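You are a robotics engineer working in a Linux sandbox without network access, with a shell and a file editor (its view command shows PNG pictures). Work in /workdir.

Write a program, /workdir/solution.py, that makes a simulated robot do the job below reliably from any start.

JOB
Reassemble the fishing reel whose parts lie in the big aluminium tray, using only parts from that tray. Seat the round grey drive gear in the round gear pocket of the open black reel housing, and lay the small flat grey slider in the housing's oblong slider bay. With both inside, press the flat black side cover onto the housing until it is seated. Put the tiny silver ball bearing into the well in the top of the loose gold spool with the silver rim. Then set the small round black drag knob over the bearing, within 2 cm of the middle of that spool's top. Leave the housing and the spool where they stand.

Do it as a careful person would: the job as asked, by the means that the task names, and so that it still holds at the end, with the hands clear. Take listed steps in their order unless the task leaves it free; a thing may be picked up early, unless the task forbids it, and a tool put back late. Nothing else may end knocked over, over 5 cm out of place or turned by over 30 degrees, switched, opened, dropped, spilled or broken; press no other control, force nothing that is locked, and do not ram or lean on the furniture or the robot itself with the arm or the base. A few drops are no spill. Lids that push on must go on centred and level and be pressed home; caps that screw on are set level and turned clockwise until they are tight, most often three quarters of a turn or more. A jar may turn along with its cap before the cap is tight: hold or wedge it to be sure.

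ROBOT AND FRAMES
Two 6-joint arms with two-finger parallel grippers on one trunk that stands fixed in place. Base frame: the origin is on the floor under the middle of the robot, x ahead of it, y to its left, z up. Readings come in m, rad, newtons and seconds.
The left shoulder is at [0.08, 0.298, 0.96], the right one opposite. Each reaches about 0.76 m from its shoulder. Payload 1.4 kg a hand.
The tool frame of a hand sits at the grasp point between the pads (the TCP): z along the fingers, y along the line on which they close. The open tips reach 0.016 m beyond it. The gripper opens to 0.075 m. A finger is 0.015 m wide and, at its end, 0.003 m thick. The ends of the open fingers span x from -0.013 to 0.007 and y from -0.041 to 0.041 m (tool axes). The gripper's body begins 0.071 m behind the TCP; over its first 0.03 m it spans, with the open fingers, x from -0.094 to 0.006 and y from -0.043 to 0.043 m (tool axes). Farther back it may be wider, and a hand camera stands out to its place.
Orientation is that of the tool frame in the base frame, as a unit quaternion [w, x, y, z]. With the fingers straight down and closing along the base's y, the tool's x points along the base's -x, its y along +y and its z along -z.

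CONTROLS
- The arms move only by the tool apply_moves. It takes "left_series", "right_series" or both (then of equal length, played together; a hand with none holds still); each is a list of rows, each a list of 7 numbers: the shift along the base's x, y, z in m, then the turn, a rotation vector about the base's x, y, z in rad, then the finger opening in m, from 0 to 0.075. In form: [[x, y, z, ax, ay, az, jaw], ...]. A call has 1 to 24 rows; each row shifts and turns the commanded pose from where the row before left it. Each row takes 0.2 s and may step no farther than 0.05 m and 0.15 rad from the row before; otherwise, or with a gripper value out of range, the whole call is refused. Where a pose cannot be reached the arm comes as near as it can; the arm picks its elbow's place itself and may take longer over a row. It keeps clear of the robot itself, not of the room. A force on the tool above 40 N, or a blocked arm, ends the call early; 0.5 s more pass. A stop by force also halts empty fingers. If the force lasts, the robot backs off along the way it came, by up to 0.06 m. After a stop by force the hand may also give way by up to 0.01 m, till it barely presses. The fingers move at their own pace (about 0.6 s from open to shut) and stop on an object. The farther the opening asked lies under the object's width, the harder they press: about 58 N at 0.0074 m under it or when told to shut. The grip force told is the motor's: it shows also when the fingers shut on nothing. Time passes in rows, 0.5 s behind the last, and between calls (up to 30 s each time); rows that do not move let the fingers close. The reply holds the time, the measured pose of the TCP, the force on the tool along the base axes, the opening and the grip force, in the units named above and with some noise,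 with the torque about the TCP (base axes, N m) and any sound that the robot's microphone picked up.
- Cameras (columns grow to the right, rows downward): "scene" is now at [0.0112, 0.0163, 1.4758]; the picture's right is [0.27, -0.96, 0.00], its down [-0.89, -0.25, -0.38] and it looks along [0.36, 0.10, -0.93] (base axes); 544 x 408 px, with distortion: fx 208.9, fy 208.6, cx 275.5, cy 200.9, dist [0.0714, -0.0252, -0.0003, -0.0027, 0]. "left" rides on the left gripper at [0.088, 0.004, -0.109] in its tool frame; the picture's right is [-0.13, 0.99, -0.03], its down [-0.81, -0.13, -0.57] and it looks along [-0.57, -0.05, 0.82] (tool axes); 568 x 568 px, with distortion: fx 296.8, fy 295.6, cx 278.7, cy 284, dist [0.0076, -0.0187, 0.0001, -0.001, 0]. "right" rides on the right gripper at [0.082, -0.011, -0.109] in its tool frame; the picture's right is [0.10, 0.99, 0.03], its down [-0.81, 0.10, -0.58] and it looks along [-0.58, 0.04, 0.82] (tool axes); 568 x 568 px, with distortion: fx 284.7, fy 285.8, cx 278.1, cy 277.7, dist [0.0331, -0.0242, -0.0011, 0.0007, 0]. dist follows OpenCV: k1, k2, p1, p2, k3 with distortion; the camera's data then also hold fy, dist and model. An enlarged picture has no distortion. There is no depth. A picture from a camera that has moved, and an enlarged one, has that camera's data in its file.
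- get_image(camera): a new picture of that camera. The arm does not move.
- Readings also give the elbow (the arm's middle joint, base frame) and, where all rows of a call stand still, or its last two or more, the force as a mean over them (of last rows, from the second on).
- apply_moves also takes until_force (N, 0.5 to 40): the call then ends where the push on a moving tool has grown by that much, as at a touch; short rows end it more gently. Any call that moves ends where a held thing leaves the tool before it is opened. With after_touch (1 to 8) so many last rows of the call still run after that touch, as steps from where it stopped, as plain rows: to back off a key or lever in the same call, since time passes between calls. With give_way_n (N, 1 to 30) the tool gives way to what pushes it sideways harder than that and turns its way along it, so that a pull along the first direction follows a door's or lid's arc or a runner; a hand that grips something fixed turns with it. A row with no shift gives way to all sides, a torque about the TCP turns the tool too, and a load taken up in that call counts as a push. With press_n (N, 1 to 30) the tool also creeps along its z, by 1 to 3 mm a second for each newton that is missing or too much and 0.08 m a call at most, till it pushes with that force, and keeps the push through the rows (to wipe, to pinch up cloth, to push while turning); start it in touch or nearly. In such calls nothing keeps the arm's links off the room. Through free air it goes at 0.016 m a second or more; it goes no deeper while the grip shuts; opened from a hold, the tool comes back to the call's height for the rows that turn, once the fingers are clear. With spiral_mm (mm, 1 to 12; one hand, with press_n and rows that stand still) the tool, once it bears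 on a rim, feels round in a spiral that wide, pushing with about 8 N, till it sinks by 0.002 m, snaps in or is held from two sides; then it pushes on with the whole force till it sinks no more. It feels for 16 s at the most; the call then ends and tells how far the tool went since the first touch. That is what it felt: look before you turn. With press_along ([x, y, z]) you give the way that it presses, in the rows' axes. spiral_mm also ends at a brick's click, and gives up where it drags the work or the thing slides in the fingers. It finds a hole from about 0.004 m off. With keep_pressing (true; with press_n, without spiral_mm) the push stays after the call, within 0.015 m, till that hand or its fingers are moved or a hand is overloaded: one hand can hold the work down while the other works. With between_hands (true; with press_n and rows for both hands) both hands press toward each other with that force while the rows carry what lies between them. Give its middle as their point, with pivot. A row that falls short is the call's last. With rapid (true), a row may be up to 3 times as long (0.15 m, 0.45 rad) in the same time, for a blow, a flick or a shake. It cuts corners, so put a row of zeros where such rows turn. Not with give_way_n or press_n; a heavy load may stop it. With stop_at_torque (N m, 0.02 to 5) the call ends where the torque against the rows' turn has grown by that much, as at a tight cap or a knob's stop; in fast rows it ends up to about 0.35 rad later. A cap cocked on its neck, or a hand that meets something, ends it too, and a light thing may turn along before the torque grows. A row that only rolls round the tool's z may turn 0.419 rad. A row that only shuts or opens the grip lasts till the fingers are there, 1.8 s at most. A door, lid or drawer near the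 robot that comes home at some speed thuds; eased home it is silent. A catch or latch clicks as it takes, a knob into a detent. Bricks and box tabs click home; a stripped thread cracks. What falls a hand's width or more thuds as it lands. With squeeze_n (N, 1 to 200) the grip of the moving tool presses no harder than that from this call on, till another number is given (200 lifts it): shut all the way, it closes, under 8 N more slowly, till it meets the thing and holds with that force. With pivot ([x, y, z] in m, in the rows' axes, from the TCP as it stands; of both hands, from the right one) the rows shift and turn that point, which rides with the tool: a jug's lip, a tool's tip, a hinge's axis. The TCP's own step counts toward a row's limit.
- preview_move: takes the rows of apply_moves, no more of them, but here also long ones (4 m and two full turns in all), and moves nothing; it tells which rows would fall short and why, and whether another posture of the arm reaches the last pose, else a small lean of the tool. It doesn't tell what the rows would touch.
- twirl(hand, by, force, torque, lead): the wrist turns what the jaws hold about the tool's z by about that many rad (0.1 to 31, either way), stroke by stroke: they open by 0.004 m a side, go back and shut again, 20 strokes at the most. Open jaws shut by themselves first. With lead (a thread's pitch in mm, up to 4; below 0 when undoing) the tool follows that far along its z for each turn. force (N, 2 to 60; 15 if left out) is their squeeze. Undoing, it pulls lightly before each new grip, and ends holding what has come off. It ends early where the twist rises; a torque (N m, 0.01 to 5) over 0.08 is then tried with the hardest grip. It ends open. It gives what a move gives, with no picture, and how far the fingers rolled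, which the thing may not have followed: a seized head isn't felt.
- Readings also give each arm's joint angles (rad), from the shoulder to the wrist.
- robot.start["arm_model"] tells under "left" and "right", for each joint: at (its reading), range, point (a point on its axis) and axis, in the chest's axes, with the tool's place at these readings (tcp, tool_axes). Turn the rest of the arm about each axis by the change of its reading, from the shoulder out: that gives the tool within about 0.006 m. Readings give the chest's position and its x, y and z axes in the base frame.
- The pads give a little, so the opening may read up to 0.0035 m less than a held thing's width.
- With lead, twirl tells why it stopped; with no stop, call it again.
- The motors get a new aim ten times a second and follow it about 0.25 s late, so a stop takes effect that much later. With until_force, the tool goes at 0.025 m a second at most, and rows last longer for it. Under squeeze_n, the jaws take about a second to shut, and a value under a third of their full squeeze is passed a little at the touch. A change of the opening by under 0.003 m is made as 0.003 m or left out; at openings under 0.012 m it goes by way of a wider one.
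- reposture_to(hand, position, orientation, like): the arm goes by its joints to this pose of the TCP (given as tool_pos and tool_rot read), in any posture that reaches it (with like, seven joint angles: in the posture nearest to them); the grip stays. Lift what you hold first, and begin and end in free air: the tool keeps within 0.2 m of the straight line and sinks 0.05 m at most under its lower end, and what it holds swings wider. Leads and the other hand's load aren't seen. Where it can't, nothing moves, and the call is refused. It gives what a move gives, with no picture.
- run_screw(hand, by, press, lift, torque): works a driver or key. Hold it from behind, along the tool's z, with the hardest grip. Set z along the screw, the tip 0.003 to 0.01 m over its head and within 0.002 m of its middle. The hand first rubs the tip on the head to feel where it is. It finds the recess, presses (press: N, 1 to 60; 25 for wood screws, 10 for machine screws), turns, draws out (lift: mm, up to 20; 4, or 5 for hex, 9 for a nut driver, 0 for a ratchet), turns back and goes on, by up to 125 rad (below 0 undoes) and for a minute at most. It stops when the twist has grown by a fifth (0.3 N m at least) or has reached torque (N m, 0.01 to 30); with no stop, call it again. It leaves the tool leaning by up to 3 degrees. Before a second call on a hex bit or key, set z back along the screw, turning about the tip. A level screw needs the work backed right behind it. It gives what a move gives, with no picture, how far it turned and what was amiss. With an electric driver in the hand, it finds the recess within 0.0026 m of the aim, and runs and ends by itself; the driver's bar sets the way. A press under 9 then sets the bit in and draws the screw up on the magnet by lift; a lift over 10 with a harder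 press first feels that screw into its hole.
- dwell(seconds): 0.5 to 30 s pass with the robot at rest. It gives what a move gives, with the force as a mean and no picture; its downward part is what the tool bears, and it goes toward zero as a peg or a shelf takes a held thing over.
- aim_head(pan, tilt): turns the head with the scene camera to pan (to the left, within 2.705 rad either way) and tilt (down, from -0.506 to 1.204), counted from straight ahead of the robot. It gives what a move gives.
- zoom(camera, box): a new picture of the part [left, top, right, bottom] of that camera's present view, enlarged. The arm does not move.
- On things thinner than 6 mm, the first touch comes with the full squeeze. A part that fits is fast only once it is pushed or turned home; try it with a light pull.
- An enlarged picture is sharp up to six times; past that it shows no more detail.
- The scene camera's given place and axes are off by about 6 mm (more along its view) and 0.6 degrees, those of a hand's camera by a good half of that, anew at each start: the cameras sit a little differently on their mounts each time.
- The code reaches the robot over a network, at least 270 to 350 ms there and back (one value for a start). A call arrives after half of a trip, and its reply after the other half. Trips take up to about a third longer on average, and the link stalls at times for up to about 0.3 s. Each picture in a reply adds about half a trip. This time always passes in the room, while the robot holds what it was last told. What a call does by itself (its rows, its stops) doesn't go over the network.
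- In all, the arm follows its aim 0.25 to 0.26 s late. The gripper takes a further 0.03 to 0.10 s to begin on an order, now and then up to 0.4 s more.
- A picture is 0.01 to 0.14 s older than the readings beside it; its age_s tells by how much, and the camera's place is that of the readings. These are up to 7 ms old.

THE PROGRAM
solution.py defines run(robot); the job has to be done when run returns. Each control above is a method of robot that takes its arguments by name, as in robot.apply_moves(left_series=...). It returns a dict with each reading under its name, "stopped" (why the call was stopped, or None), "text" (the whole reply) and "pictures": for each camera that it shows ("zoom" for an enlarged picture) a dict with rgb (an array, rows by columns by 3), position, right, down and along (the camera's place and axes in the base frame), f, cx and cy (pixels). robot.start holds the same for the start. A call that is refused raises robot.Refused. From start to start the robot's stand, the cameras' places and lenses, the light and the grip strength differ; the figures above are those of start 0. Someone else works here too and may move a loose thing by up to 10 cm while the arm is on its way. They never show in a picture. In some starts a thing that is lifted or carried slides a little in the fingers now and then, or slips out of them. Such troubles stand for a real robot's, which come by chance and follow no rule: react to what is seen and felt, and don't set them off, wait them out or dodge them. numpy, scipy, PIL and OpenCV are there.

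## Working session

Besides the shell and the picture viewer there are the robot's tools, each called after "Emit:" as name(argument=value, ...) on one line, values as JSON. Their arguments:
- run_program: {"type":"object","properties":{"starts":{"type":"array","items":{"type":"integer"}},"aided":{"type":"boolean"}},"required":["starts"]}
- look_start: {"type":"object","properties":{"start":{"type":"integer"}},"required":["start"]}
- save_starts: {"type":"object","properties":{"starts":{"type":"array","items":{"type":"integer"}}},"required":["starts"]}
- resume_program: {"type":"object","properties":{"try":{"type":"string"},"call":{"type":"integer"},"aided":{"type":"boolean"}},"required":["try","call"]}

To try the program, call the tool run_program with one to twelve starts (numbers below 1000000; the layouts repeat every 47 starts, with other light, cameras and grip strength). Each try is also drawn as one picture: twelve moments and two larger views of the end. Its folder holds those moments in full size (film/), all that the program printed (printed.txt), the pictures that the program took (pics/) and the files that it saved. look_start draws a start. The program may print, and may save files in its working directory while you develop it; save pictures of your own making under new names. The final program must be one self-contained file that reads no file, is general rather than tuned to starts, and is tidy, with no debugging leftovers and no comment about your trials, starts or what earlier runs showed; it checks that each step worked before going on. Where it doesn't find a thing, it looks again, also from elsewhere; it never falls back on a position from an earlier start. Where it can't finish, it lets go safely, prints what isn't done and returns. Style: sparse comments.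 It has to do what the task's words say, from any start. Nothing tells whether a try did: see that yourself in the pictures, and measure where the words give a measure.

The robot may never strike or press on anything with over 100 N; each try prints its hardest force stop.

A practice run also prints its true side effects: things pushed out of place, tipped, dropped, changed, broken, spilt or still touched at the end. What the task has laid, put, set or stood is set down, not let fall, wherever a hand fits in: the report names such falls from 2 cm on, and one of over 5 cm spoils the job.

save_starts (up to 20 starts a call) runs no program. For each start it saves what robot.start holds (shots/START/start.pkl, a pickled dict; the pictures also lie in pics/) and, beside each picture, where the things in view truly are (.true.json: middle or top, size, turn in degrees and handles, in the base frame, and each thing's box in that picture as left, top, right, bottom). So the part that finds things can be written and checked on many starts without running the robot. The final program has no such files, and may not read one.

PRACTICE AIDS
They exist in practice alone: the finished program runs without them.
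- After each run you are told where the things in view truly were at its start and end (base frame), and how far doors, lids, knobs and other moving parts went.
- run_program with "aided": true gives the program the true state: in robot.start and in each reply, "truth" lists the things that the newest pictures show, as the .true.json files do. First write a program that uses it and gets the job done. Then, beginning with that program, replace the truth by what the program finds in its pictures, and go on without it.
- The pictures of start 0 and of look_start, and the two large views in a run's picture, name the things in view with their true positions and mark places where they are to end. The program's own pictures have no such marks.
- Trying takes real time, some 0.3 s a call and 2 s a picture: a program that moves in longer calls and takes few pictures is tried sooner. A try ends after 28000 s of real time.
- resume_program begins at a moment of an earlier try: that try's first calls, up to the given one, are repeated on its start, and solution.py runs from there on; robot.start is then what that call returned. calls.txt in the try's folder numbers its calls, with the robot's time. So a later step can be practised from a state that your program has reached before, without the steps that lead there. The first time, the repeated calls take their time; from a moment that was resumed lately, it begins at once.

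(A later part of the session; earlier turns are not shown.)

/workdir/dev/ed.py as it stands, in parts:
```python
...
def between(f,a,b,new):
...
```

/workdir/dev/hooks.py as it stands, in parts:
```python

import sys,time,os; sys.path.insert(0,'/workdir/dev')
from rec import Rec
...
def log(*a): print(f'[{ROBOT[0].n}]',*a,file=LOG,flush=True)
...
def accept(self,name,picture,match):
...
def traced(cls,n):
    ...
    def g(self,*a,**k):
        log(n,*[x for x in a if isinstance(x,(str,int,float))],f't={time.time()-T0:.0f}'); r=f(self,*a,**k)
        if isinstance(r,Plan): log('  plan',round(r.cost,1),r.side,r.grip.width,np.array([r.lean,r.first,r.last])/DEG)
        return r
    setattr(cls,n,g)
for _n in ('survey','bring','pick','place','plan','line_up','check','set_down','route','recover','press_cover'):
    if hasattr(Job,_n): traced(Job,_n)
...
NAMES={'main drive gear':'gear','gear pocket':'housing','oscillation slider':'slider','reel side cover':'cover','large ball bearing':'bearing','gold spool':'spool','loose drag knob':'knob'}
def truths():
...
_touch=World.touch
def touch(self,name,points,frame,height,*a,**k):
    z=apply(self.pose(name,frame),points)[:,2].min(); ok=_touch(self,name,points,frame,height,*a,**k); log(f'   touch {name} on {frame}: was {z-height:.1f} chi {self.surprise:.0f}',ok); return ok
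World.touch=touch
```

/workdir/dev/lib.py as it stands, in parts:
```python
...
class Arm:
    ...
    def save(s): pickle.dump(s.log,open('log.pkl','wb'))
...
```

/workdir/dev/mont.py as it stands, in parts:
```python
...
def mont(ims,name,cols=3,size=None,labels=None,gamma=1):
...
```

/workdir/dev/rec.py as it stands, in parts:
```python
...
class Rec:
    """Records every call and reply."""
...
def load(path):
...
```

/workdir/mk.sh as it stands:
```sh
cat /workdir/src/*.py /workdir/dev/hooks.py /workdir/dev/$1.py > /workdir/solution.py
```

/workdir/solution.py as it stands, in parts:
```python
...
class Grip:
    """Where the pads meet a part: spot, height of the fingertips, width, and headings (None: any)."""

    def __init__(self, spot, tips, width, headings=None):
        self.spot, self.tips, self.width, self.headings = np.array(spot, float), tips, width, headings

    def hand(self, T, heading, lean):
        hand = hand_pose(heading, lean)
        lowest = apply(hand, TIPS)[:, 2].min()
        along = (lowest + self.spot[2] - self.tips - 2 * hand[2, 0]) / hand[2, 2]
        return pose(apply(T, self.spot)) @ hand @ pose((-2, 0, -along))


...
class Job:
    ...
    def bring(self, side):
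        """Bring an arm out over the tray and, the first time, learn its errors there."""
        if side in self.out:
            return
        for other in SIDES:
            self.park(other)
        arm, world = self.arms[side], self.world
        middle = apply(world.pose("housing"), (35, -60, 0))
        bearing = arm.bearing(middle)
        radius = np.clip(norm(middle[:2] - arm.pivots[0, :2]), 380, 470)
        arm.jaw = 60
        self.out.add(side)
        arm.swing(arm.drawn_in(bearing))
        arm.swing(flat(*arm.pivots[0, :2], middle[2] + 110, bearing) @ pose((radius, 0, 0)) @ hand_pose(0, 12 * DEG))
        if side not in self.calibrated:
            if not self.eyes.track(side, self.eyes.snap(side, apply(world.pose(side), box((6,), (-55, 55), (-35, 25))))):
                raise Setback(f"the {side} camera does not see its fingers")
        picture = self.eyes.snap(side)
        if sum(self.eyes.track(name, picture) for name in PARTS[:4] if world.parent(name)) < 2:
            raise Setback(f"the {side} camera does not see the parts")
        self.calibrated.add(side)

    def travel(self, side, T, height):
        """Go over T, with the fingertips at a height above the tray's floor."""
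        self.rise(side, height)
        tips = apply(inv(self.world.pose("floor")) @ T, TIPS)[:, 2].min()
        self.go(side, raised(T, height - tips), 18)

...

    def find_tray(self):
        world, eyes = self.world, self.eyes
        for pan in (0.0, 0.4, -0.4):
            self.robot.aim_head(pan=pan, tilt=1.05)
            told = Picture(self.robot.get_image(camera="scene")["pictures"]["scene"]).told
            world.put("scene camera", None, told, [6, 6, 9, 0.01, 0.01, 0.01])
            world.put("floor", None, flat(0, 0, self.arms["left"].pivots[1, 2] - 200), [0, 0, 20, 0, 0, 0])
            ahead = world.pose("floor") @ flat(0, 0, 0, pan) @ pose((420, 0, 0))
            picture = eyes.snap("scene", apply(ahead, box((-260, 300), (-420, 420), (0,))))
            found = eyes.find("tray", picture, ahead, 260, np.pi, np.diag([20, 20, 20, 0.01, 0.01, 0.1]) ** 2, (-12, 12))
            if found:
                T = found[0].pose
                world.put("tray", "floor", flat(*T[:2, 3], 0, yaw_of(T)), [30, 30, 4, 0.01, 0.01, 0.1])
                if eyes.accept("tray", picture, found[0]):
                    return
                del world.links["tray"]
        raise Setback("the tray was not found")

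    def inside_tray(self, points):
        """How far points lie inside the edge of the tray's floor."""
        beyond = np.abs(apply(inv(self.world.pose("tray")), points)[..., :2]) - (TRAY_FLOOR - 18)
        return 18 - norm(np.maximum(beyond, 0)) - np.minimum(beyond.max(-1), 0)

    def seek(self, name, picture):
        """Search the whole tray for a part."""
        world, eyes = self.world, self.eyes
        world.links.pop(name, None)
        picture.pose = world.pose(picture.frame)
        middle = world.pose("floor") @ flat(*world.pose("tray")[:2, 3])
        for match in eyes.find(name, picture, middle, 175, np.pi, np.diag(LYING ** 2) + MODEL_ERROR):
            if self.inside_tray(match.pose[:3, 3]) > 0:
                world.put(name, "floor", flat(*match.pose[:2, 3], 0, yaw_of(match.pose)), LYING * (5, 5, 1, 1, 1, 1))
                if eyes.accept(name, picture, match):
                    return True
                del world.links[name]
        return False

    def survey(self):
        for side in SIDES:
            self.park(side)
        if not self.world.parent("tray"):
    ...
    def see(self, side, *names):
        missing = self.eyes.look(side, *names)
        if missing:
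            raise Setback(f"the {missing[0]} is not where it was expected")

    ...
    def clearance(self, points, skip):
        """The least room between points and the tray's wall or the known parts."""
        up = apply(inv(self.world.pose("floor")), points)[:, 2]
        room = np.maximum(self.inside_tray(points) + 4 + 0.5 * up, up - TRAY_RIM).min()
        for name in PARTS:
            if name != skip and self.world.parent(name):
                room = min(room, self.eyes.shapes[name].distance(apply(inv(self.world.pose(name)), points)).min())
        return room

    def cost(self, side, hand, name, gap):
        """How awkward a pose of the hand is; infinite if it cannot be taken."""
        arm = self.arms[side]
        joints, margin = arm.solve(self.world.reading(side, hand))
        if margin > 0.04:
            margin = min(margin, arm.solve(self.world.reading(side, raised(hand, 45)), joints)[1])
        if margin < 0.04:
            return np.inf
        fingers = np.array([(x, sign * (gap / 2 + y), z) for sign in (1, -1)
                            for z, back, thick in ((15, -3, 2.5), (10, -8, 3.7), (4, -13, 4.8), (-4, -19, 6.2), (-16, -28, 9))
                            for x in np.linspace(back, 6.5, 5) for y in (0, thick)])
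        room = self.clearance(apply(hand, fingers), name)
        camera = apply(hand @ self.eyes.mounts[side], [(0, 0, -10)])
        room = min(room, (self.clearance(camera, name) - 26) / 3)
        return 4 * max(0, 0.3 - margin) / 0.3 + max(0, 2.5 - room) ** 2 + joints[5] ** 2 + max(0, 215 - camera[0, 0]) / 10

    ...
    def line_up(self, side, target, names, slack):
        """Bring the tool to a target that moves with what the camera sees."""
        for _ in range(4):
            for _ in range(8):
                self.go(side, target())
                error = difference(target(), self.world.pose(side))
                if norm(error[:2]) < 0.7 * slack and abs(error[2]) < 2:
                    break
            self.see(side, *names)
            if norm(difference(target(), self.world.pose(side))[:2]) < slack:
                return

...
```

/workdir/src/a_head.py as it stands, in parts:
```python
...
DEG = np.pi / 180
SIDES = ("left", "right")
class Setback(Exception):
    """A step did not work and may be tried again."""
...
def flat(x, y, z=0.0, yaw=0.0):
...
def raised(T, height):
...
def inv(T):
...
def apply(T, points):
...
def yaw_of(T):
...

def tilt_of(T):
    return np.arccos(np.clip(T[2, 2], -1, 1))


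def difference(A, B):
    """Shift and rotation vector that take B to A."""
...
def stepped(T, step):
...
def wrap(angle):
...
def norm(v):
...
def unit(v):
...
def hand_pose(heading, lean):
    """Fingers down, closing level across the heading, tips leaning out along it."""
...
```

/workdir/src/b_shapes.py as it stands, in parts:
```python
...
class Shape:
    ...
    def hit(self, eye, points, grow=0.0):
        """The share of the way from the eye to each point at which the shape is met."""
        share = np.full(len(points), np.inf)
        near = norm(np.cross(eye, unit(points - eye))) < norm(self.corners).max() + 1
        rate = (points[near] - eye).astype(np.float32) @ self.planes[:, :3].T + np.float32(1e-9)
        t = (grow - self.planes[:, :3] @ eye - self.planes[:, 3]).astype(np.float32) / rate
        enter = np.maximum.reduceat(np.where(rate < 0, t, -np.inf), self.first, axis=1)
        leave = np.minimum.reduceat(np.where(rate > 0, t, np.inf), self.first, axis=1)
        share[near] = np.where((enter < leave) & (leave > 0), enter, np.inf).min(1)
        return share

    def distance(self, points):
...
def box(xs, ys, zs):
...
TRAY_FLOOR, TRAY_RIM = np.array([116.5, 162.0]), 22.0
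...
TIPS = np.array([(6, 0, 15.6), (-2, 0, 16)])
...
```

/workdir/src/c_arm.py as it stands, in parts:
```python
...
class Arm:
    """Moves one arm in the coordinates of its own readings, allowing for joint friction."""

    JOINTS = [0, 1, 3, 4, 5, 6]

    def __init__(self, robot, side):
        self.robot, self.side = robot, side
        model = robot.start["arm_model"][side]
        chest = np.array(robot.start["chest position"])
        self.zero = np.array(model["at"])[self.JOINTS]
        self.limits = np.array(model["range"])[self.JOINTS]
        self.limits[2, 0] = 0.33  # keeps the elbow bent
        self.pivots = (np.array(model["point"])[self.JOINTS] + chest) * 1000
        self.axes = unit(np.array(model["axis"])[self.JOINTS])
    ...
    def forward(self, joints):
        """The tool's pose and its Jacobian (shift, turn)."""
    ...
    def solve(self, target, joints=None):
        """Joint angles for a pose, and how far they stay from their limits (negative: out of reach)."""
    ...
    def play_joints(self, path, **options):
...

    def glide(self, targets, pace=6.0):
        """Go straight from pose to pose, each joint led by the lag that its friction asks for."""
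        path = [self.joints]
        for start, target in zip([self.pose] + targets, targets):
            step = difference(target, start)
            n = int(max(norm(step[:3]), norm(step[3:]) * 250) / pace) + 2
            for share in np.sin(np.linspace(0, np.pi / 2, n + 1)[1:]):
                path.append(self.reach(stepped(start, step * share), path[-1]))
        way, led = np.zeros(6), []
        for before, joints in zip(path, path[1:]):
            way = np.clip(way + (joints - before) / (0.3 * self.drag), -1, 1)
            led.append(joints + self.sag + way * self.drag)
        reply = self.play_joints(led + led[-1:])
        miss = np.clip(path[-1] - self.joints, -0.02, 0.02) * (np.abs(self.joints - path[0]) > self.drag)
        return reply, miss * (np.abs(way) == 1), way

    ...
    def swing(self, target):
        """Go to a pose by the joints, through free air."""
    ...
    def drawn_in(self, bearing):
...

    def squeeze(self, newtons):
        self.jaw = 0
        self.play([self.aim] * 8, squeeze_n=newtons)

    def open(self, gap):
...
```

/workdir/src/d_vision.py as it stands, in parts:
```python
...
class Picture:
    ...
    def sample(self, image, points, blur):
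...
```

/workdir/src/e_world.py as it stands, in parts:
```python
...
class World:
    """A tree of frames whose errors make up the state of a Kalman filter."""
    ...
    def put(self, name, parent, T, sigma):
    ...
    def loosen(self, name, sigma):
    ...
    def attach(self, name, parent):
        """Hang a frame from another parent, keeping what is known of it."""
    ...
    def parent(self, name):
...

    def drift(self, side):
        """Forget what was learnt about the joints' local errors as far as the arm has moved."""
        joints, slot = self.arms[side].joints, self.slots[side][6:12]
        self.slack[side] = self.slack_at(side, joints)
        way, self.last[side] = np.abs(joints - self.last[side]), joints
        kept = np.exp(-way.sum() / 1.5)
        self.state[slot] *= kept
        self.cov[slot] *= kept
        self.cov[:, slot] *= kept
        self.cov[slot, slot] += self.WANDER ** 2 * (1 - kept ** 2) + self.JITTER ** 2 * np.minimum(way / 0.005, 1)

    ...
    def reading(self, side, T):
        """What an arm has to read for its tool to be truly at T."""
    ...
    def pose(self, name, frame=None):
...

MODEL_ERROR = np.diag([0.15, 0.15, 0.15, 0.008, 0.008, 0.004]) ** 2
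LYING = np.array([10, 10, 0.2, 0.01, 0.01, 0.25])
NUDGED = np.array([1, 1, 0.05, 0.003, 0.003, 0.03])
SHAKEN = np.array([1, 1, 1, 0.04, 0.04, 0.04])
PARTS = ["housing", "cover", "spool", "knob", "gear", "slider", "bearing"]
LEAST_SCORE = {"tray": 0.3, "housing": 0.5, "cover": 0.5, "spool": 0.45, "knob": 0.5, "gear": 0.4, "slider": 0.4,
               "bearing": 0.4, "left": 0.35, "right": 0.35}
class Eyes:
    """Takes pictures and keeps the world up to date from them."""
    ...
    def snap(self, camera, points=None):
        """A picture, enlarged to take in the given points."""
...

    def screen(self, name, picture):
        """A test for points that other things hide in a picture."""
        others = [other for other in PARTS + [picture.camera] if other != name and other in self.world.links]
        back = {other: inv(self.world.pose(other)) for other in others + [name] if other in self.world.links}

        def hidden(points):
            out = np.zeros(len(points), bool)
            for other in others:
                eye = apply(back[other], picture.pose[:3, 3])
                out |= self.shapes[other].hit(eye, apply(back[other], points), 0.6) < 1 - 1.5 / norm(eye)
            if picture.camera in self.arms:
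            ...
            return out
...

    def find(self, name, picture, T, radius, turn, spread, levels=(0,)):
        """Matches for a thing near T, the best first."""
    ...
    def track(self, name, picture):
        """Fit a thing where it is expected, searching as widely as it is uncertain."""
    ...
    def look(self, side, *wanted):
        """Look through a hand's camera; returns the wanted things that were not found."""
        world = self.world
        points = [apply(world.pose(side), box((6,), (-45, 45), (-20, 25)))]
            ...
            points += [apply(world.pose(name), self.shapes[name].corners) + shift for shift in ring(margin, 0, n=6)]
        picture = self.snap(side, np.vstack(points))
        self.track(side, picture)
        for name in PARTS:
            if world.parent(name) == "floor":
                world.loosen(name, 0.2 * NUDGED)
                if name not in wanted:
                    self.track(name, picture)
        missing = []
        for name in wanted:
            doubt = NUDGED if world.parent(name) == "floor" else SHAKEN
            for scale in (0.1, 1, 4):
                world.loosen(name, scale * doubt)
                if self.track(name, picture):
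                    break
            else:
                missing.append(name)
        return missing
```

```bash
cd /workdir && cp -r src /tmp/src_old && cat > /tmp/e1.py <<'EOF'
import sys; sys.path.insert(0,'/workdir')
from dev.ed import *
between('e','\n    def touch(','\n\nMODEL_ERROR = np','')
sub('c','''    JOINTS = [0, 1, 3, 4, 5, 6]
''','''    JOINTS = [0, 1, 3, 4, 5, 6]
    STIFFNESS = np.array([80, 80, 80, 30, 30, 30]) * 1000
''')
sub('c','def glide(self, targets, pace=6.0):','''def strain(self, newtons):
        """How far the joints' aims must lead for the fingertips to press straight down."""
        T, J = self.forward(self.joints)
        return -newtons * (J[2] + np.cross(J[3:].T, T[:3, :3] @ TIPS[0])[:, 2]) / self.STIFFNESS

    def glide(self, targets, pace=6.0, push=0.0):''')
sub('c','self.play_joints(led + led[-1:])','self.play_joints(led + [led[-1] + self.strain(push * share) for share in (0.5, 1, 1)])')
sub('c','''    def squeeze(self''','''    def press(self, newtons):
        """Press down harder by about this much."""
        joints = self.solve(self.aim, self.joints)[0]
        return self.play_joints([joints + self.strain(newtons * share) for share in (0.25, 0.5, 0.75, 1, 1, 1)])

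    def squeeze(self''')
sub('e','''if other != name and other in self.world.links]
        back = {other: inv(self.world.pose(other)) for other in others + [name] if other in self.world.links}''','''
                  if other in self.world.links and name not in (other, self.world.parent(other) if other in () else None)]
        back = {other: inv(self.world.pose(other)) for other in others + [name] if other in self.world.links}''')
between('e','    def screen(','        def hidden(','''    def screen(self, name, picture):
        """A test for points that other things hide in a picture."""
        back = {other: inv(self.world.pose(other)) for other in PARTS + [picture.camera] if self.world.knows(other)}
        others = [other for other in back if other != name]

''')
sub('e','''    def drift(self''','''    def knows(self, name):
        return name is None or name in self.links and self.knows(self.parent(name))

    def forget(self, name):
        self.links.pop(name, None)

    def drift(self''')
between('e','        self.track(side, picture)\n        for name in PARTS',None,'''        self.track(side, picture)
        return self.follow(picture, wanted)

    def follow(self, picture, wanted):
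        """Track the parts in a picture; returns the wanted ones that were not found."""
        world = self.world
        for name in PARTS:
            if world.parent(name) == "floor":
                world.loosen(name, 0.2 * NUDGED)
                if name not in wanted:
                    self.track(name, picture)
        missing = []
        for name in wanted:
            doubt = NUDGED if world.parent(name) == "floor" else SHAKEN
            for scale in (0.1, 1, 4):
                world.loosen(name, scale * doubt)
                if self.track(name, picture):
                    break
            else:
                missing.append(name)
        return missing
''')
sub('e','''        """Look through a hand's camera; returns the wanted things that were not found."""
''','')
sub('e','''picture = self.snap(side, np.vstack(points))''','''picture = self.snap(side, np.vstack(points))''')
EOF
python3 /tmp/e1.py
cat > src/f_job.py <<'EOF'


# ---------------------------------------------------------------- planning

class Grip:
    """Where the pads meet a part: spot, height of the fingertips, width, and headings (None: any)."""

    def __init__(self, spot, tips, width, turns=(None,)):
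        self.spot, self.tips, self.width, self.turns = np.array(spot, float), tips, width, turns

    def hand(self, T, heading, lean):
        hand = hand_pose(heading, lean)
        along = (apply(hand, TIPS)[:, 2].min() + self.spot[2] - self.tips - 2 * hand[2, 0]) / hand[2, 2]
        return pose(apply(T, self.spot)) @ hand @ pose((-2, 0, -along))


ACROSS_X = (90 * DEG, -90 * DEG)
GRIPS = {
    "gear": Grip((0, 0, 10), 5.5, 7.7),
    "slider": Grip((0, 6.5, 5), 2.3, 19, ACROSS_X),
    "cover": Grip((-10.5, 1, 3.3), 0, 56, ACROSS_X),
    "bearing": Grip((0, 0, 2.5), 0, 11),
    "knob": Grip((0, 0, 2), 0, 25.4),
}
COVER_MIDDLE = Grip((-9.5, 3.5, 4.2), 4.2, 0)

Seat = namedtuple("Seat", "base place yaws sideways upward tilt")
SEATS = {
    "gear": Seat("housing", (0, 0, 2.6), [0], 1.6, 1.8, 6 * DEG),
    "slider": Seat("housing", (-18.5, 1.5, 7.6), [0, np.pi], 5, 2, 10 * DEG),
    "cover": Seat("housing", (0, 0, 14.6), [0], 1.5, 3, 4 * DEG),
    "bearing": Seat("spool", (0, 0, 23), [0], 7.5, 3.5, 25 * DEG),
    "knob": Seat("spool", (0, 0, 32.2), [0], 5, 3, 10 * DEG),
}
GEAR_TIP = 10 * DEG  # the gear goes into its pocket near edge first

Plan = namedtuple("Plan", "cost side lean first last base seat")


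class Planner:
    """Chooses the arm and the way to hold a part, and a stopover where one hold will not do."""

    def __init__(self, arms, world, eyes):
        self.arms, self.world, self.eyes = arms, world, eyes

    def clearance(self, points, skip):
        """The least room between points and the tray's wall or the known parts."""
        up = apply(inv(self.world.pose("floor")), points)[:, 2]
        room = np.maximum(self.eyes.inside_tray(points) + 4 + 0.5 * up, up - TRAY_RIM).min()
        for name in PARTS:
            if name != skip and self.world.knows(name):
                room = min(room, self.eyes.shapes[name].distance(apply(inv(self.world.pose(name)), points)).min())
        return room

    def finger_room(self, hand, name, gap):
        sections = (15, -3, 2.5), (10, -8, 3.7), (4, -13, 4.8), (-4, -19, 6.2), (-16, -28, 9)
        fingers = [(x, sign * (gap / 2 + y), z) for sign in (1, -1) for z, back, thick in sections
                   for x in np.linspace(back, 6.5, 5) for y in (0, thick)]
        return self.clearance(apply(hand, fingers), name)

    def cost(self, side, hand, name, gap=None):
        """How awkward a pose of the hand is; infinite if it cannot be taken."""
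        arm = self.arms[side]
        joints, margin = arm.solve(self.world.reading(side, hand))
        if margin < 0.05 or arm.solve(raised(arm.forward(joints)[0], 45), joints)[1] < 0.05:
            return np.inf
        camera = apply(hand @ self.eyes.mounts[side], [(0, 0, -10)])
        room = (self.clearance(camera, name) - 26) / 3
        if gap is not None:
            room = min(room, self.finger_room(hand, name, gap))
        return (max(0, 0.25 - margin) * 10 + max(0, 1 - joints[2]) ** 2 * 20 + joints[5] ** 2
                + max(0, 2.5 - room) ** 2 + max(0, 215 - camera[0, 0]) / 10)

    def holds(self, name, grip, T, gap=None, tip=0.0):
        """The cost and heading of each way to hold a part at a pose."""
        table = {}
        for side, lean, turn in itertools.product(SIDES, np.arange(0, 33, 4) * DEG, grip.turns):
            if turn is None:
                headings = self.arms[side].bearing(T[:3, 3]) + np.arange(-60, 61, 20) * DEG
            else:
                headings = [yaw_of(T) + turn]
            cost, heading = min((self.cost(side, grip.hand(T, heading, lean + tip), name, gap), heading)
                                for heading in headings)
            table[side, lean, turn] = cost + ((lean + tip) / DEG - 6) ** 2 / 300, heading
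        return table

    @staticmethod
    def join(taking, leaving, base, seat):
        key = min(taking, key=lambda key: taking[key][0] + leaving[key][0])
        return Plan(taking[key][0] + leaving[key][0], *key[:2], taking[key][1], leaving[key][1], base, seat)

    def plan(self, name):
        world, grip, home = self.world, GRIPS[name], SEATS[name]
        seats = [flat(*home.place, yaw) for yaw in home.yaws]
        ends = [self.holds(name, grip, world.pose(home.base) @ seat, tip=GEAR_TIP * (name == "gear")) for seat in seats]

        def onward(table):
            return min((self.join(table, end, home.base, seat) for end, seat in zip(ends, seats)), key=lambda p: p.cost)

        start = self.holds(name, grip, world.pose(name), grip.width + 8)
        plans = [onward(start)]
        if plans[0].cost > 2.5 + min(cost for end in ends for cost, _ in end.values()):
            for seat in self.stopovers(name):
                there = self.holds(name, grip, world.pose("floor") @ seat, grip.width + 8)
                first = self.join(start, there, "floor", seat)
                plans.append(first._replace(cost=first.cost + onward(there).cost + 2.5))
        best = min(plans, key=lambda plan: plan.cost)
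        if np.isinf(best.cost):
            raise Setback(f"the {name} or its place is out of reach")
        return best

    def stopovers(self, name):
        """Poses on a bare spot of the tray that both arms reach easily."""
        shape, grip = self.eyes.shapes[name], GRIPS[name]
        middle = (shape.corners.min(0) + shape.corners.max(0)) * (0.5, 0.5, 0)
        spots, room = self.eyes.bare_floor(name)
        spare = room - norm((shape.corners - middle)[:, :2]).max()
        stretch = np.max([norm(spots[:, :2] - arm.pivots[0, :2]) for arm in self.arms.values()], 0)
        best = np.argmax(np.minimum(spare, 10) - np.maximum(stretch - 470, 0) / 10 - np.maximum(330 - spots[:, 0], 0) / 5)
        if spare[best] < -3:
            return []
        yaws = np.arange(0, 360, 30) * DEG if grip.turns[0] else [0]
        return [flat(*spots[best, :2], 0, yaw) @ pose(-middle) for yaw in yaws]


# ---------------------------------------------------------------- the job

class Job:
    def __init__(self, robot):
        self.arms = {side: Arm(robot, side) for side in SIDES}
        self.world = World(self.arms)
        self.eyes = Eyes(robot, self.arms, self.world)
        self.planner = Planner(self.arms, self.world, self.eyes)
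        self.out, self.calibrated = set(SIDES), set()
        self.taken_from = None
        self.pressed = False

    # -- moving

    def height(self, hand):
        return apply(inv(self.world.pose("floor")) @ hand, TIPS)[:, 2].min()

    def go(self, side, T, pace=6.0):
        self.arms[side].go(self.world.reading(side, T), pace)

    def glide(self, side, *targets, push=0.0):
        self.arms[side].glide([self.world.reading(side, T) for T in targets], 3, push)

    def rise(self, side, height):
        hand = self.world.pose(side)
        if self.height(hand) < height - 3:
            self.go(side, raised(hand, height - self.height(hand)), 8)

    def travel(self, side, T, height):
        """Go over T, with the fingertips at a height above the tray's floor."""
        self.rise(side, height)
        self.go(side, raised(T, height - self.height(T)), 18)

    def carry(self, side, name, T):
        """Take a held part over T, as low as the way allows."""
        way = np.linspace(self.world.pose(side)[:2, 3], T[:2, 3], 30)
        shape, spool = self.eyes.shapes[name], self.world.pose("spool")[:2, 3]
        bottom = 42 if norm(way - spool).min() < 40 + shape.radius / 2 else 27
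        hanging = self.height(self.world.pose(side)) - apply(self.world.pose(name, "floor"), shape.corners)[:, 2].min()
        self.travel(side, T, bottom + np.clip(hanging, 0, 15))

    def park(self, side):
        if side in self.out:
            arm = self.arms[side]
            if side in self.calibrated:
                self.rise(side, 70)
            arm.swing(arm.drawn_in(arm.bearing(arm.pose[:3, 3])))
            arm.swing(arm.drawn_in(10 * DEG * np.sign(arm.pivots[0, 1])))
            self.out.remove(side)

    def bring(self, side):
        """Bring an arm out over the tray and, the first time, learn its errors there."""
        if side in self.out:
            return
        for other in SIDES:
            self.park(other)
        arm, world, eyes = self.arms[side], self.world, self.eyes
        middle = apply(world.pose("housing"), (35, -60, 0))
        bearing = arm.bearing(middle)
        radius = np.clip(norm(middle[:2] - arm.pivots[0, :2]), 380, 470)
        arm.jaw = 60
        self.out.add(side)
        arm.swing(arm.drawn_in(bearing))
        arm.swing(flat(*arm.pivots[0, :2], middle[2] + 110, bearing) @ pose((radius, 0, 0)) @ hand_pose(0, 12 * DEG))
        if side not in self.calibrated:
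            if not eyes.track(side, eyes.snap(side, apply(world.pose(side), box((6,), (-55, 55), (-35, 25))))):
                raise Setback(f"the {side} camera does not see its fingers")
            picture = eyes.snap(side)
            if sum(eyes.track(name, picture) for name in PARTS[:4] if world.knows(name)) < 2:
                raise Setback(f"the {side} camera does not see the parts")
            self.calibrated.add(side)

    # -- looking

    def survey(self):
        for side in SIDES:
            self.park(side)
        self.eyes.survey()

    def see(self, side, *names):
        missing = self.eyes.look(side, *[name for name in names if name != "floor"])
        if missing:
            raise Setback(f"the {missing[0]} is not where it was expected")

    def in_place(self, name):
        home = SEATS[name]
        if not (self.world.knows(name) and self.world.knows(home.base)):
            return False
        T = self.world.pose(name, home.base)
        off = T[:3, 3] - home.place
        return norm(off[:2]) < home.sideways and abs(off[2]) < home.upward and tilt_of(T) < home.tilt

    # -- handling

    def line_up(self, side, target, names, slack):
        """Bring the tool to a target that moves with what the camera sees."""
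        for _ in range(4):
            for _ in range(6):
                self.go(side, target())
                error = difference(target(), self.world.pose(side))
                if norm(error[:2]) < 0.7 * slack and abs(error[2]) < 1.5:
                    break
            self.see(side, *names)
            if norm(difference(target(), self.world.pose(side))[:2]) < slack:
                return

    def pick(self, name, plan):
        side, grip, world = plan.side, GRIPS[name], self.world
        arm, turn = self.arms[side], plan.first - yaw_of(world.pose(name))

        def hand(height):
            T = world.pose(name)
            return raised(grip.hand(T, yaw_of(T) + turn if grip.turns[0] else plan.first, plan.lean), height)

        self.bring(side)
        self.rise(side, 55)
        arm.jaw = grip.width + 9
        self.travel(side, hand(0), max(55, self.height(hand(30))))
        self.see(side, name)
        self.go(side, hand(25), 10)
        self.see(side, name)
        for _ in range(3):
            self.line_up(side, lambda: hand(self.eyes.shapes[name].height - grip.tips + 2), [name], 1.5)
            self.glide(side, hand(0), push=0 if grip.tips else 2.5)
            self.see(side, name)
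            error = difference(world.pose(side), hand(0))
            if norm(error[:2]) < 2.5 and abs(error[2]) < 1.5:
                break
        self.taken_from = world.pose(side)
        world.attach(name, side)
        arm.squeeze(25)
        if not -4.5 < arm.gap - grip.width < 2.5:
            raise Setback(f"the fingers did not close on the {name}")
        world.links[name][1][1, 3] -= apply(world.pose(name, side), grip.spot)[1]
        world.loosen(name, [1.5, 1.5, 0.7, 0.03, 0.03, 0.1])
        self.see(side, name)
        self.rise(side, max(27, self.height(self.taken_from) + 12))
        self.see(side, name)

    def place(self, name, plan):
        side, base, world = plan.side, plan.base, self.world
        arm, names = self.arms[side], [base, name]
        bearing = arm.bearing((world.pose(base) @ plan.seat)[:3, 3])
        out = np.array([np.cos(bearing), np.sin(bearing), 0])
        into_pocket = (name, base) == ("gear", "housing")

        def hand(height, outward=0.0):
            step = np.r_[out * outward + (0, 0, height), np.cross(out, (0, 0, GEAR_TIP * into_pocket))]
            goal, held = stepped(world.pose(base) @ plan.seat, step), world.pose(side, name)
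            if not GRIPS[name].turns[0]:
                goal = goal @ flat(0, 0, 0, plan.last - heading_of(goal @ held))
            return goal @ held

        self.carry(side, name, hand(0))
        self.see(side, *names)
        if base == "floor":
            self.line_up(side, lambda: hand(6), names, 3)
            self.glide(side, hand(0), push=2)
            return self.release(name, side, base)
        rim = self.eyes.shapes[base].height - plan.seat[2, 3]
        if into_pocket:
            self.line_up(side, lambda: hand(rim + 6, 2), names, 1.2)
            for _ in range(6):
                self.line_up(side, lambda: hand(9.4, 2), names, 1)
                self.glide(side, hand(4.9, 2), hand(2.9, 0.5), hand(1.9, -3.5))
                self.see(side, *names)
                ray = unit(world.pose(name)[:3, 3] - world.pose(side + " camera")[:3, 3])
                if norm(np.cross(ray, world.pose(name)[:3, 3] - apply(world.pose(base), (0, 0, 5)))) < 1.3:
                    break
        elif name == "cover":
            self.line_up(side, lambda: hand(rim + 3), names, 0.6)
            self.glide(side, hand(1), push=1.5)
            self.see(side, *names)
        else:
            self.line_up(side, lambda: hand(rim + 4), names, 1.2)
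            lowest = next((h for h in np.arange(0, rim) if self.planner.finger_room(hand(h), name, arm.gap + 4) > 0), rim)
            self.glide(side, hand(lowest), push=0 if lowest else 1.5)
            self.see(side, *names)
        self.release(name, side, base)

    def release(self, name, side, base):
        world, arm = self.world, self.arms[side]
        world.attach(name, base)
        arm.open(arm.gap + 5)
        fall = world.pose(name, base)[2, 3] - (0 if base == "floor" else SEATS[name].place[2])
        world.links[name][1][2, 3] -= fall
        self.rise(side, self.height(world.pose(side)) + 25)
        world.put(name, base, flat(*world.pose(name, base)[:3, 3], yaw_of(world.pose(name, base))), SETTLED)
        self.see(side, base, name)

    def press_cover(self):
        world = self.world
        table = self.planner.holds("cover", COVER_MIDDLE, world.pose("cover"))
        (side, lean, _), (_, heading) = min(table.items(), key=lambda item: item[1])
        arm = self.arms[side]

        def hand(height):
            T = hand_pose(heading, lean)
            return pose(apply(world.pose("cover"), COVER_MIDDLE.spot) + (0, 0, height) - apply(T, TIPS[0])) @ T

        self.bring(side)
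        self.travel(side, hand(0), 50)
        arm.open(4)
        self.see(side, "housing", "cover")
        self.line_up(side, lambda: hand(7), ["housing", "cover"], 1.5)
        self.glide(side, hand(0), push=3)
        for _ in range(8):
            reply = arm.press(4)
            self.see(side, "housing", "cover")
            if arm.force[2] > 29:
                break
        self.rise(side, 50)
        self.see(side, "housing", "cover")
EOF
cat > /tmp/e2.py <<'EOF'
import sys; sys.path.insert(0,'/workdir')
from dev.ed import *
sub('a','''def tilt_of(T):''','''def heading_of(hand):
    return np.arctan2(-hand[0, 1], hand[1, 1])


def tilt_of(T):''')
sub('e','''PARTS = [''','''SETTLED = np.array([2, 2, 2, 0.15, 0.15, 0.15])
PARTS = [''')
open('/workdir/src/e_world.py','a').write('''
    def find_tray(self):
        world = self.world
        for pan in (0.0, 0.4, -0.4):
            self.robot.aim_head(pan=pan, tilt=1.05)
            told = Picture(self.robot.get_image(camera="scene")["pictures"]["scene"]).told
            world.put("scene camera", None, told, [6, 6, 9, 0.01, 0.01, 0.01])
            world.put("floor", None, flat(0, 0, self.arms["left"].pivots[1, 2] - 200), [0, 0, 20, 0, 0, 0])
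            ahead = world.pose("floor") @ flat(0, 0, 0, pan) @ pose((420, 0, 0))
            picture = self.snap("scene", apply(ahead, box((-260, 300), (-420, 420), (0,))))
            found = self.find("tray", picture, ahead, 260, np.pi, np.diag([20, 20, 20, 0.01, 0.01, 0.1]) ** 2, (-12, 12))
            if found:
                T = found[0].pose
                world.put("tray", "floor", flat(*T[:2, 3], 0, yaw_of(T)), [30, 30, 4, 0.01, 0.01, 0.1])
                if self.accept("tray", picture, found[0]):
                    return
                world.forget("tray")
        raise Setback("the tray was not found")

    def inside_tray(self, points):
        """How far points lie inside the edge of the tray's floor."""
        beyond = np.abs(apply(inv(self.world.pose("tray")), points)[..., :2]) - (TRAY_FLOOR - 18)
        return 18 - norm(np.maximum(beyond, 0)) - np.minimum(beyond.max(-1), 0)

    def seek(self, name, picture):
        """Search the whole tray for a part."""
        world = self.world
        world.forget(name)
        picture.pose = world.pose(picture.frame)
        middle = world.pose("floor") @ flat(*world.pose("tray")[:2, 3])
        for match in self.find(name, picture, middle, 175, np.pi, np.diag(LYING ** 2) + MODEL_ERROR):
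            if self.inside_tray(match.pose[:3, 3]) > 0:
                world.put(name, "floor", flat(*match.pose[:2, 3], 0, yaw_of(match.pose)), LYING * (5, 5, 1, 1, 1, 1))
                if self.accept(name, picture, match):
                    return True
                world.forget(name)
        return False

    def survey(self):
        world = self.world
        if not world.knows("tray"):
            self.find_tray()
        corners = box(*np.outer(TRAY_FLOOR + 6, (-1, 1)), (0, 25))
        self.overview = self.snap("scene", apply(world.pose("tray"), corners))
        shut_in = {name for name, lid in LIDS.items() if world.parent(name) == world.parent(lid) not in (None, "floor")}
        names = [name for name in PARTS if name not in shut_in]
        for name in self.follow(self.overview, list(filter(world.knows, names))):
            world.forget(name)
        for name in names:
            if not world.knows(name):
                self.seek(name, self.overview)

    def bare_floor(self, name):
        """Spots all over the tray, and the room round each once the named part is lifted."""
        world, picture = self.world, self.overview
        picture.pose = world.pose(picture.frame)
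        x, y = np.meshgrid(*[np.arange(-half, half) for half in TRAY_FLOOR + 2])
        tray = world.pose("tray")
        spots = apply(world.pose("floor") @ flat(*tray[:2, 3], 0, yaw_of(tray)), np.stack([x, y, 0 * x], -1))
        colour = picture.sample(picture.rgb, spots, 0.5)
        change = np.log((colour + 10.0) / (cv2.medianBlur(colour, 15) + 10.0))
        tint = np.log((colour + 10.0) / (np.median(colour, (0, 1)) + 10))
        bare = (np.abs(change).max(2) < 0.1) & (tint.mean(2) > -0.3) & (np.ptp(tint, axis=2) < 0.06)
        back = inv(world.pose(name))
        own = self.shapes[name].hit(apply(back, picture.pose[:3, 3]), apply(back, spots.reshape(-1, 3)), 3)
        bare = (bare | np.isfinite(own).reshape(x.shape)) & (self.inside_tray(spots) > 0)
        return spots.reshape(-1, 3), cv2.distanceTransform(bare.astype(np.uint8), cv2.DIST_L2, 5).ravel()
''')
sub('e','LEAST_SCORE = {','LIDS = {"gear": "cover", "slider": "cover", "bearing": "knob"}\nLEAST_SCORE = {')
sub('b','norm(self.corners).max() + 1','norm(self.corners).max() + 1 + grow')
between('dev/hooks.py','_touch=',None,'''_press=Arm.press
def press(self,*a,**k):
    p=self.pose; r=_press(self,*a,**k); log('   press',difference(self.pose,p)*[1,1,1,57,57,57],self.force,[l for l in r['text'].split('\\n') if not l.startswith(('left','right','chest','head','clock'))]); return r
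Arm.press=press
for _n in ('plan',): traced(Planner,_n)
def truerel(name,base):
    T=ROBOT[0].T; N={v:k for k,v in NAMES.items()}
    if N[name] not in T or base not in N or N[base] not in T: return ''
    p,g=T[N[base]],T[N[name]]; c=np.array(p.get('top',p.get('centre')))*1000-(0,0,2.6 if base=='housing' else 16.1)
    return f"true mid {apply(inv(flat(*c,p['yaw']*DEG*(base=='housing'))),np.array(g['centre'])*1000)} yaw {wrap((g['yaw']-p['yaw'])*DEG)/DEG:.0f} tilt {g['tilt']} base {c} {p['yaw']}"
def state(j,name):
    base=SEATS[name].base
    if not (j.world.knows(name) and j.world.knows(base)): return name+' unknown'
    T=j.world.pose(name,base); c=j.eyes.shapes[name].corners
    return f'{name} at {T[:3,3]} mid {apply(T,(c.min(0)+c.max(0))/2)} yaw {yaw_of(T)/DEG:.1f} tilt {tilt_of(T)/DEG:.1f} | '+truerel(name,base)
_see=Job.see
def see(self,side,*names):
    try: _see(self,side,*names)
    finally:
        if len(names)>1: log('S',state(self,names[-1]))
        elif names[0] in GRIPS and self.world.knows(names[0]): log('S spot in tool',apply(self.world.pose(names[0],side),GRIPS[names[0]].spot),'tips',round(apply(self.world.pose(side,names[0]),TIPS)[:,2].min(),1),'gap',round(self.arms[side].gap,1))
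Job.see=see
''')
sub('dev/hooks.py','r.side,r.grip.width,','r.side,r.base,r.seat[:2,3],')
sub('dev/hooks.py',"'check',","'release','check',")
EOF
python3 /tmp/e2.py
cat > dev/t_all.py <<'EOF'
def run(robot):
    robot=ROBOT[0]=Rec(robot); j=Job(robot); w=j.world
    j.survey(); log(truths())
    for name in SEATS:
        for i in range(3):
            plan=j.planner.plan(name); j.pick(name,plan); j.place(name,plan)
            if name=='cover' and plan.base!='floor': j.press_cover()
            j.survey(); log('R',j.in_place(name),state(j,name))
            if plan.base!='floor': break
EOF
sh mk.sh t_all
```

```text
(no output)
```

Emit:
run_program(starts=[4], aided=true)

```text
start 4: the program crashed; ended at 78 s after 40 calls; force stops 0; side effects: pan is still touched; picture: runs/021_start4/film.png
truly, at the start (base frame, m): main drive gear middle [0.497, -0.148, 0.766], turned -81.0 degrees; gear pocket top [0.493, 0.013, 0.76], turned -122.0 degrees; oscillation slider middle [0.501, -0.035, 0.761], turned -113.0 degrees; slider bay top [0.504, 0.028, 0.765], turned -122.0 degrees; open reel housing middle [0.47, 0.01, 0.766], turned -122.0 degrees; large ball bearing middle [0.316, -0.042, 0.759], turned -112.0 degrees; gold spool well top [0.341, 0.086, 0.78], turned -96.0 degrees; loose drag knob middle [0.391, 0.004, 0.762], turned 123.0 degrees; gold spool middle [0.341, 0.086, 0.773], turned -96.0 degrees; folded used tissue middle [0.422, 0.072, 0.76], its own corners [[0.419, 0.105, 0.758], [0.416, 0.105, 0.758], [0.416, 0.105, 0.758], [0.419, 0.105, 0.759]], 29% lying open; yellow lined reel crank middle [0.509, 0.155, 0.768], turned to 0.0 degrees (shut 0.0, open 360.0); reel side cover middle [0.339, 0.01, 0.762], turned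 -96.0 degrees; medium flat screwdriver bit middle [0.505, 0.109, 0.761], turned 133.0 degrees; large cross screwdriver bit middle [0.51, 0.084, 0.761], turned 179.0 degrees; bit extension middle [0.524, 0.082, 0.762], turned -93.0 degrees; green handled pliers handle middle [0.31, -0.393, 0.76], turned to 0.0 degrees (shut 0.0, open 32.0)
truly, at the end (base frame, m): main drive gear middle [0.497, -0.148, 0.766], turned -81.0 degrees; gear pocket top [0.493, 0.013, 0.76], turned -122.0 degrees; oscillation slider middle [0.501, -0.035, 0.761], turned -113.0 degrees; slider bay top [0.504, 0.028, 0.765], turned -122.0 degrees; open reel housing middle [0.47, 0.01, 0.766], turned -122.0 degrees; large ball bearing middle [0.316, -0.042, 0.759], turned -112.0 degrees; gold spool well top [0.341, 0.086, 0.78], turned -96.0 degrees; loose drag knob middle [0.391, 0.004, 0.762], turned 123.0 degrees; gold spool middle [0.341, 0.086, 0.773], turned -96.0 degrees; greasy tissue shred middle [0.503, -0.132, 0.76], turned -117.0 degrees; greasy tissue shred middle [0.469, -0.164, 0.759], turned 167.0 degrees; greasy tissue shred middle [0.471, -0.123, 0.76], turned -116.0 degrees; sandpaper strip middle [0.461, -0.143, 0.758], turned -160.0 degrees; greasy tissue shred middle [0.479, -0.184, 0.758], turned 132.0 degrees; blue grease stick middle [0.466, -0.179, 0.759], turned -148.0 degrees; blue banded reel crank middle [0.549, -0.177, 0.797], turned to 0.2 degrees (shut 0.0, open 360.0)
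truly, parts that move: yellow lined reel crank turns from 0 (shut) to 360 (open) degrees: 0 at the start, 0 to 0 on the way, 0 at the end; green handled pliers handle turns from 0 (shut) to 32 (open) degrees: 0 at the start, 0 to 0 on the way, 0 at the end; small blue pliers handle turns from 0 (shut) to 32 (open) degrees: 0 at the start, 0 to 0 on the way, 0 at the end; blue banded reel crank turns from 0 (shut) to 360 (open) degrees: 0 at the start, 0 to 0.2 on the way, 0.2 at the end
Traceback (most recent call last):
  File "solution.py", line 1266, in run
    plan=j.planner.plan(name); j.pick(name,plan); j.place(name,plan)
                               ~~~~~~^^^^^^^^^^^
  File "solution.py", line 1225, in g
    log(n,*[x for x in a if isinstance(x,(str,int,float))],f't={time.time()-T0:.0f}'); r=f(self,*a,**k)
                                                                                         ~^^^^^^^^^^^^^
  File "solution.py", line 1122, in pick
    raise Setback(f"the fingers did not close on the {name}")
<run_path>.Setback: the fingers did not close on the gear
```

```bash
cd /workdir && grep -v -E '\]    (glide|\w+ ok|left NO|right NO)|line_up' runs/021_start4/log.txt | cut -c1-220
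```

```text
[0] survey t=0
[8] gear [ 497. -148.  766.] y-81.0 t0; housing [493.  13. 760.] y-122.0 tNone; slider [501. -35. 761.] y-113.0 t0; cover [339.  10. 762.] y-96.0 t0; bearing [316. -42. 759.] y-112.0 t0; spool [341.  86. 773.] y-96.0 t0;
[8] plan gear t=16
[8]   plan 0.7 right housing [0. 0.] [ 8.  18.2 35. ]
[8] pick gear t=18
[8] bring right t=18
[14] S spot in tool [10.6  1.4 62.5] tips 57.1 gap 16.6
[16] S spot in tool [ 3.8  0.7 34.2] tips 28.1 gap 16.6
[20] S spot in tool [ 4.1 -0.2 26.2] tips 20.2 gap 16.6
[22] S spot in tool [ 5.1 -0.4 25.3] tips 19.5 gap 16.4
[28] S spot in tool [ 4.   0.1 25.8] tips 19.9 gap 16.4
[30] S spot in tool [ 4.5 -0.1 24.7] tips 18.8 gap 16.4
[37] S spot in tool [ 4.5  0.2 26. ] tips 20.1 gap 16.4
[39] S spot in tool [ 4.9  0.2 25.1] tips 19.3 gap 16.4
```

```bash
cd /workdir && sed -n '/^\[16\]/,/^\[23\]/p' runs/021_start4/log.txt | cut -c1-200; ls runs/021_start4/film; python3 - <<'EOF'
from PIL import Image
im=Image.open('/workdir/runs/021_start4/film.png'); print(im.size); w,h=im.size; im.crop((0,int(h*0.55),w,h)).save('/workdir/m.png')
EOF
```

```text
[16]    right ok sc 0.69 sh 0.38 chi 1 d [-0.1 -0.1 -0.   0.   0.2 -0. ]
[16]    gear ok sc 0.66 sh 1.00 chi 1 d [-1.   0.4  0.6 -0.1 -0.1 -0.1]
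[16] S spot in tool [ 3.8  0.7 34.2] tips 28.1 gap 16.6
[16] line_up right 1.5 t=35
[17]    glide [ 1.   1.2 -9.4] err [-2.8 -1.7 -2.1] F [-6.4 -2.4  1.3] gap 16.4
[18]    glide [2.8 1.6 2.1] err [0.3 0.2 1.7] F [-5.5 -1.1 -1. ] gap 16.4
[19]    glide [ 0.1 -1.4 -1.7] err [-0.3 -0.3  1.4] F [-3.8 -2.3  0.2] gap 16.6
[20]    right ok sc 0.72 sh 0.38 chi 0 d [-0.1 -0.1 -0.  -0.   0.1 -0. ]
[20]    gear ok sc 0.64 sh 0.97 chi 0 d [-0.4 -0.3  0.3  0.1 -0.1  0. ]
[20] S spot in tool [ 4.1 -0.2 26.2] tips 20.2 gap 16.6
[21]    glide [  0.4  -0.9 -14.6] err [ 0.5  0.3 13.6] F [-3.  -1.2  6.5] gap 16.4
[22]    right ok sc 0.71 sh 0.38 chi 0 d [ 0.1 -0.1 -0.1 -0.1  0.1 -0.2]
[22]    gear ok sc 0.66 sh 0.98 chi 2 d [-0.5 -0.4 -0.6 -0.   0.   0. ]
[22] S spot in tool [ 5.1 -0.4 25.3] tips 19.5 gap 16.4
[22] line_up right 1.5 t=64
[23]    glide [-0.7 -1.  -0.7] err [-0.9 -0.3  2. ] F [-3.2 -0.4 -0.1] gap 16.6
00_0s.png
01_7s.png
02_11s.png
03_24s.png
04_34s.png
05_40s.png
06_53s.png
07_60s.png
08_66s.png
09_71s.png
10_78s.png
11_78s.png
(1280, 1000)
```

View /workdir/m.png

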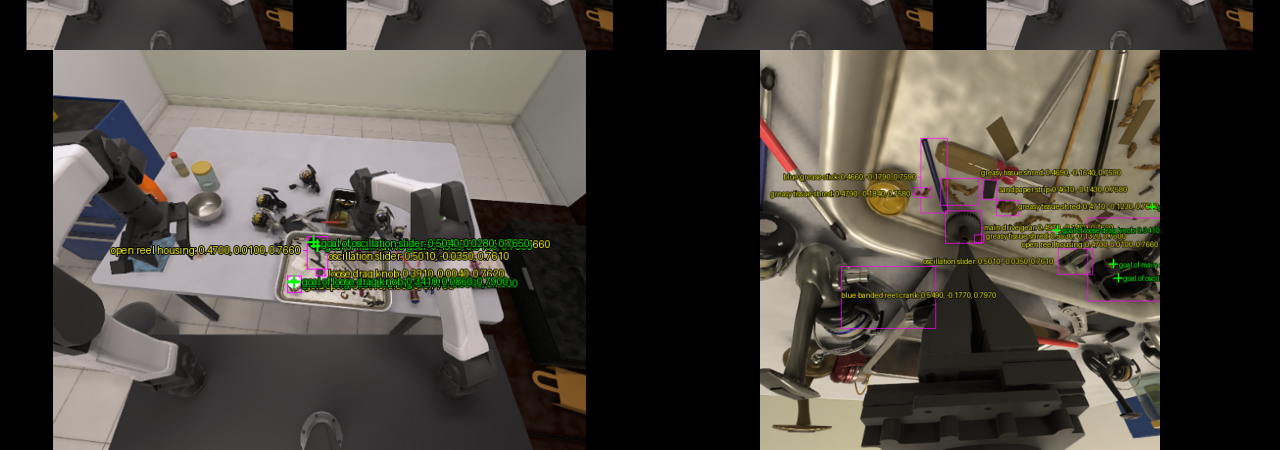

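```bash
cd /workdir && python3 - <<'EOF'
import sys; sys.path.insert(0,'/workdir')
from dev.core import *
R=load('/workdir/runs/021_start4')
a=R[7][2]['pictures']['zoom']['rgb']; b=R[12][2]['pictures']['right']['rgb']
c=cv2.imread('/workdir/runs/021_start4/film/11_78s.png')[...,::-1]; print(c.shape,a.shape)
h,w=c.shape[:2]
mont([a,255*(b/255.)**.6,c[int(h*.2):int(h*.65),int(w*.45):int(w*.8)]],'/workdir/m.png',3,600,['a','b','c'])
seen={}
for n,k,r in R:
    for t in r.get('truth') or []: seen[t['name']]=t
for n,t in seen.items():
    c=t.get('centre',t.get('top'))
    if c[0]>0.53: print(n,c,t.get('size'),t.get('foot_top_z'))
EOF
```

```text
(400, 640, 3) (410, 544, 3)
bottle cap [0.533, -0.361, 0.962] [0.031, 0.03, 0.013] [0.956, 0.969]
blue banded reel crank [0.549, -0.177, 0.797] None None
```

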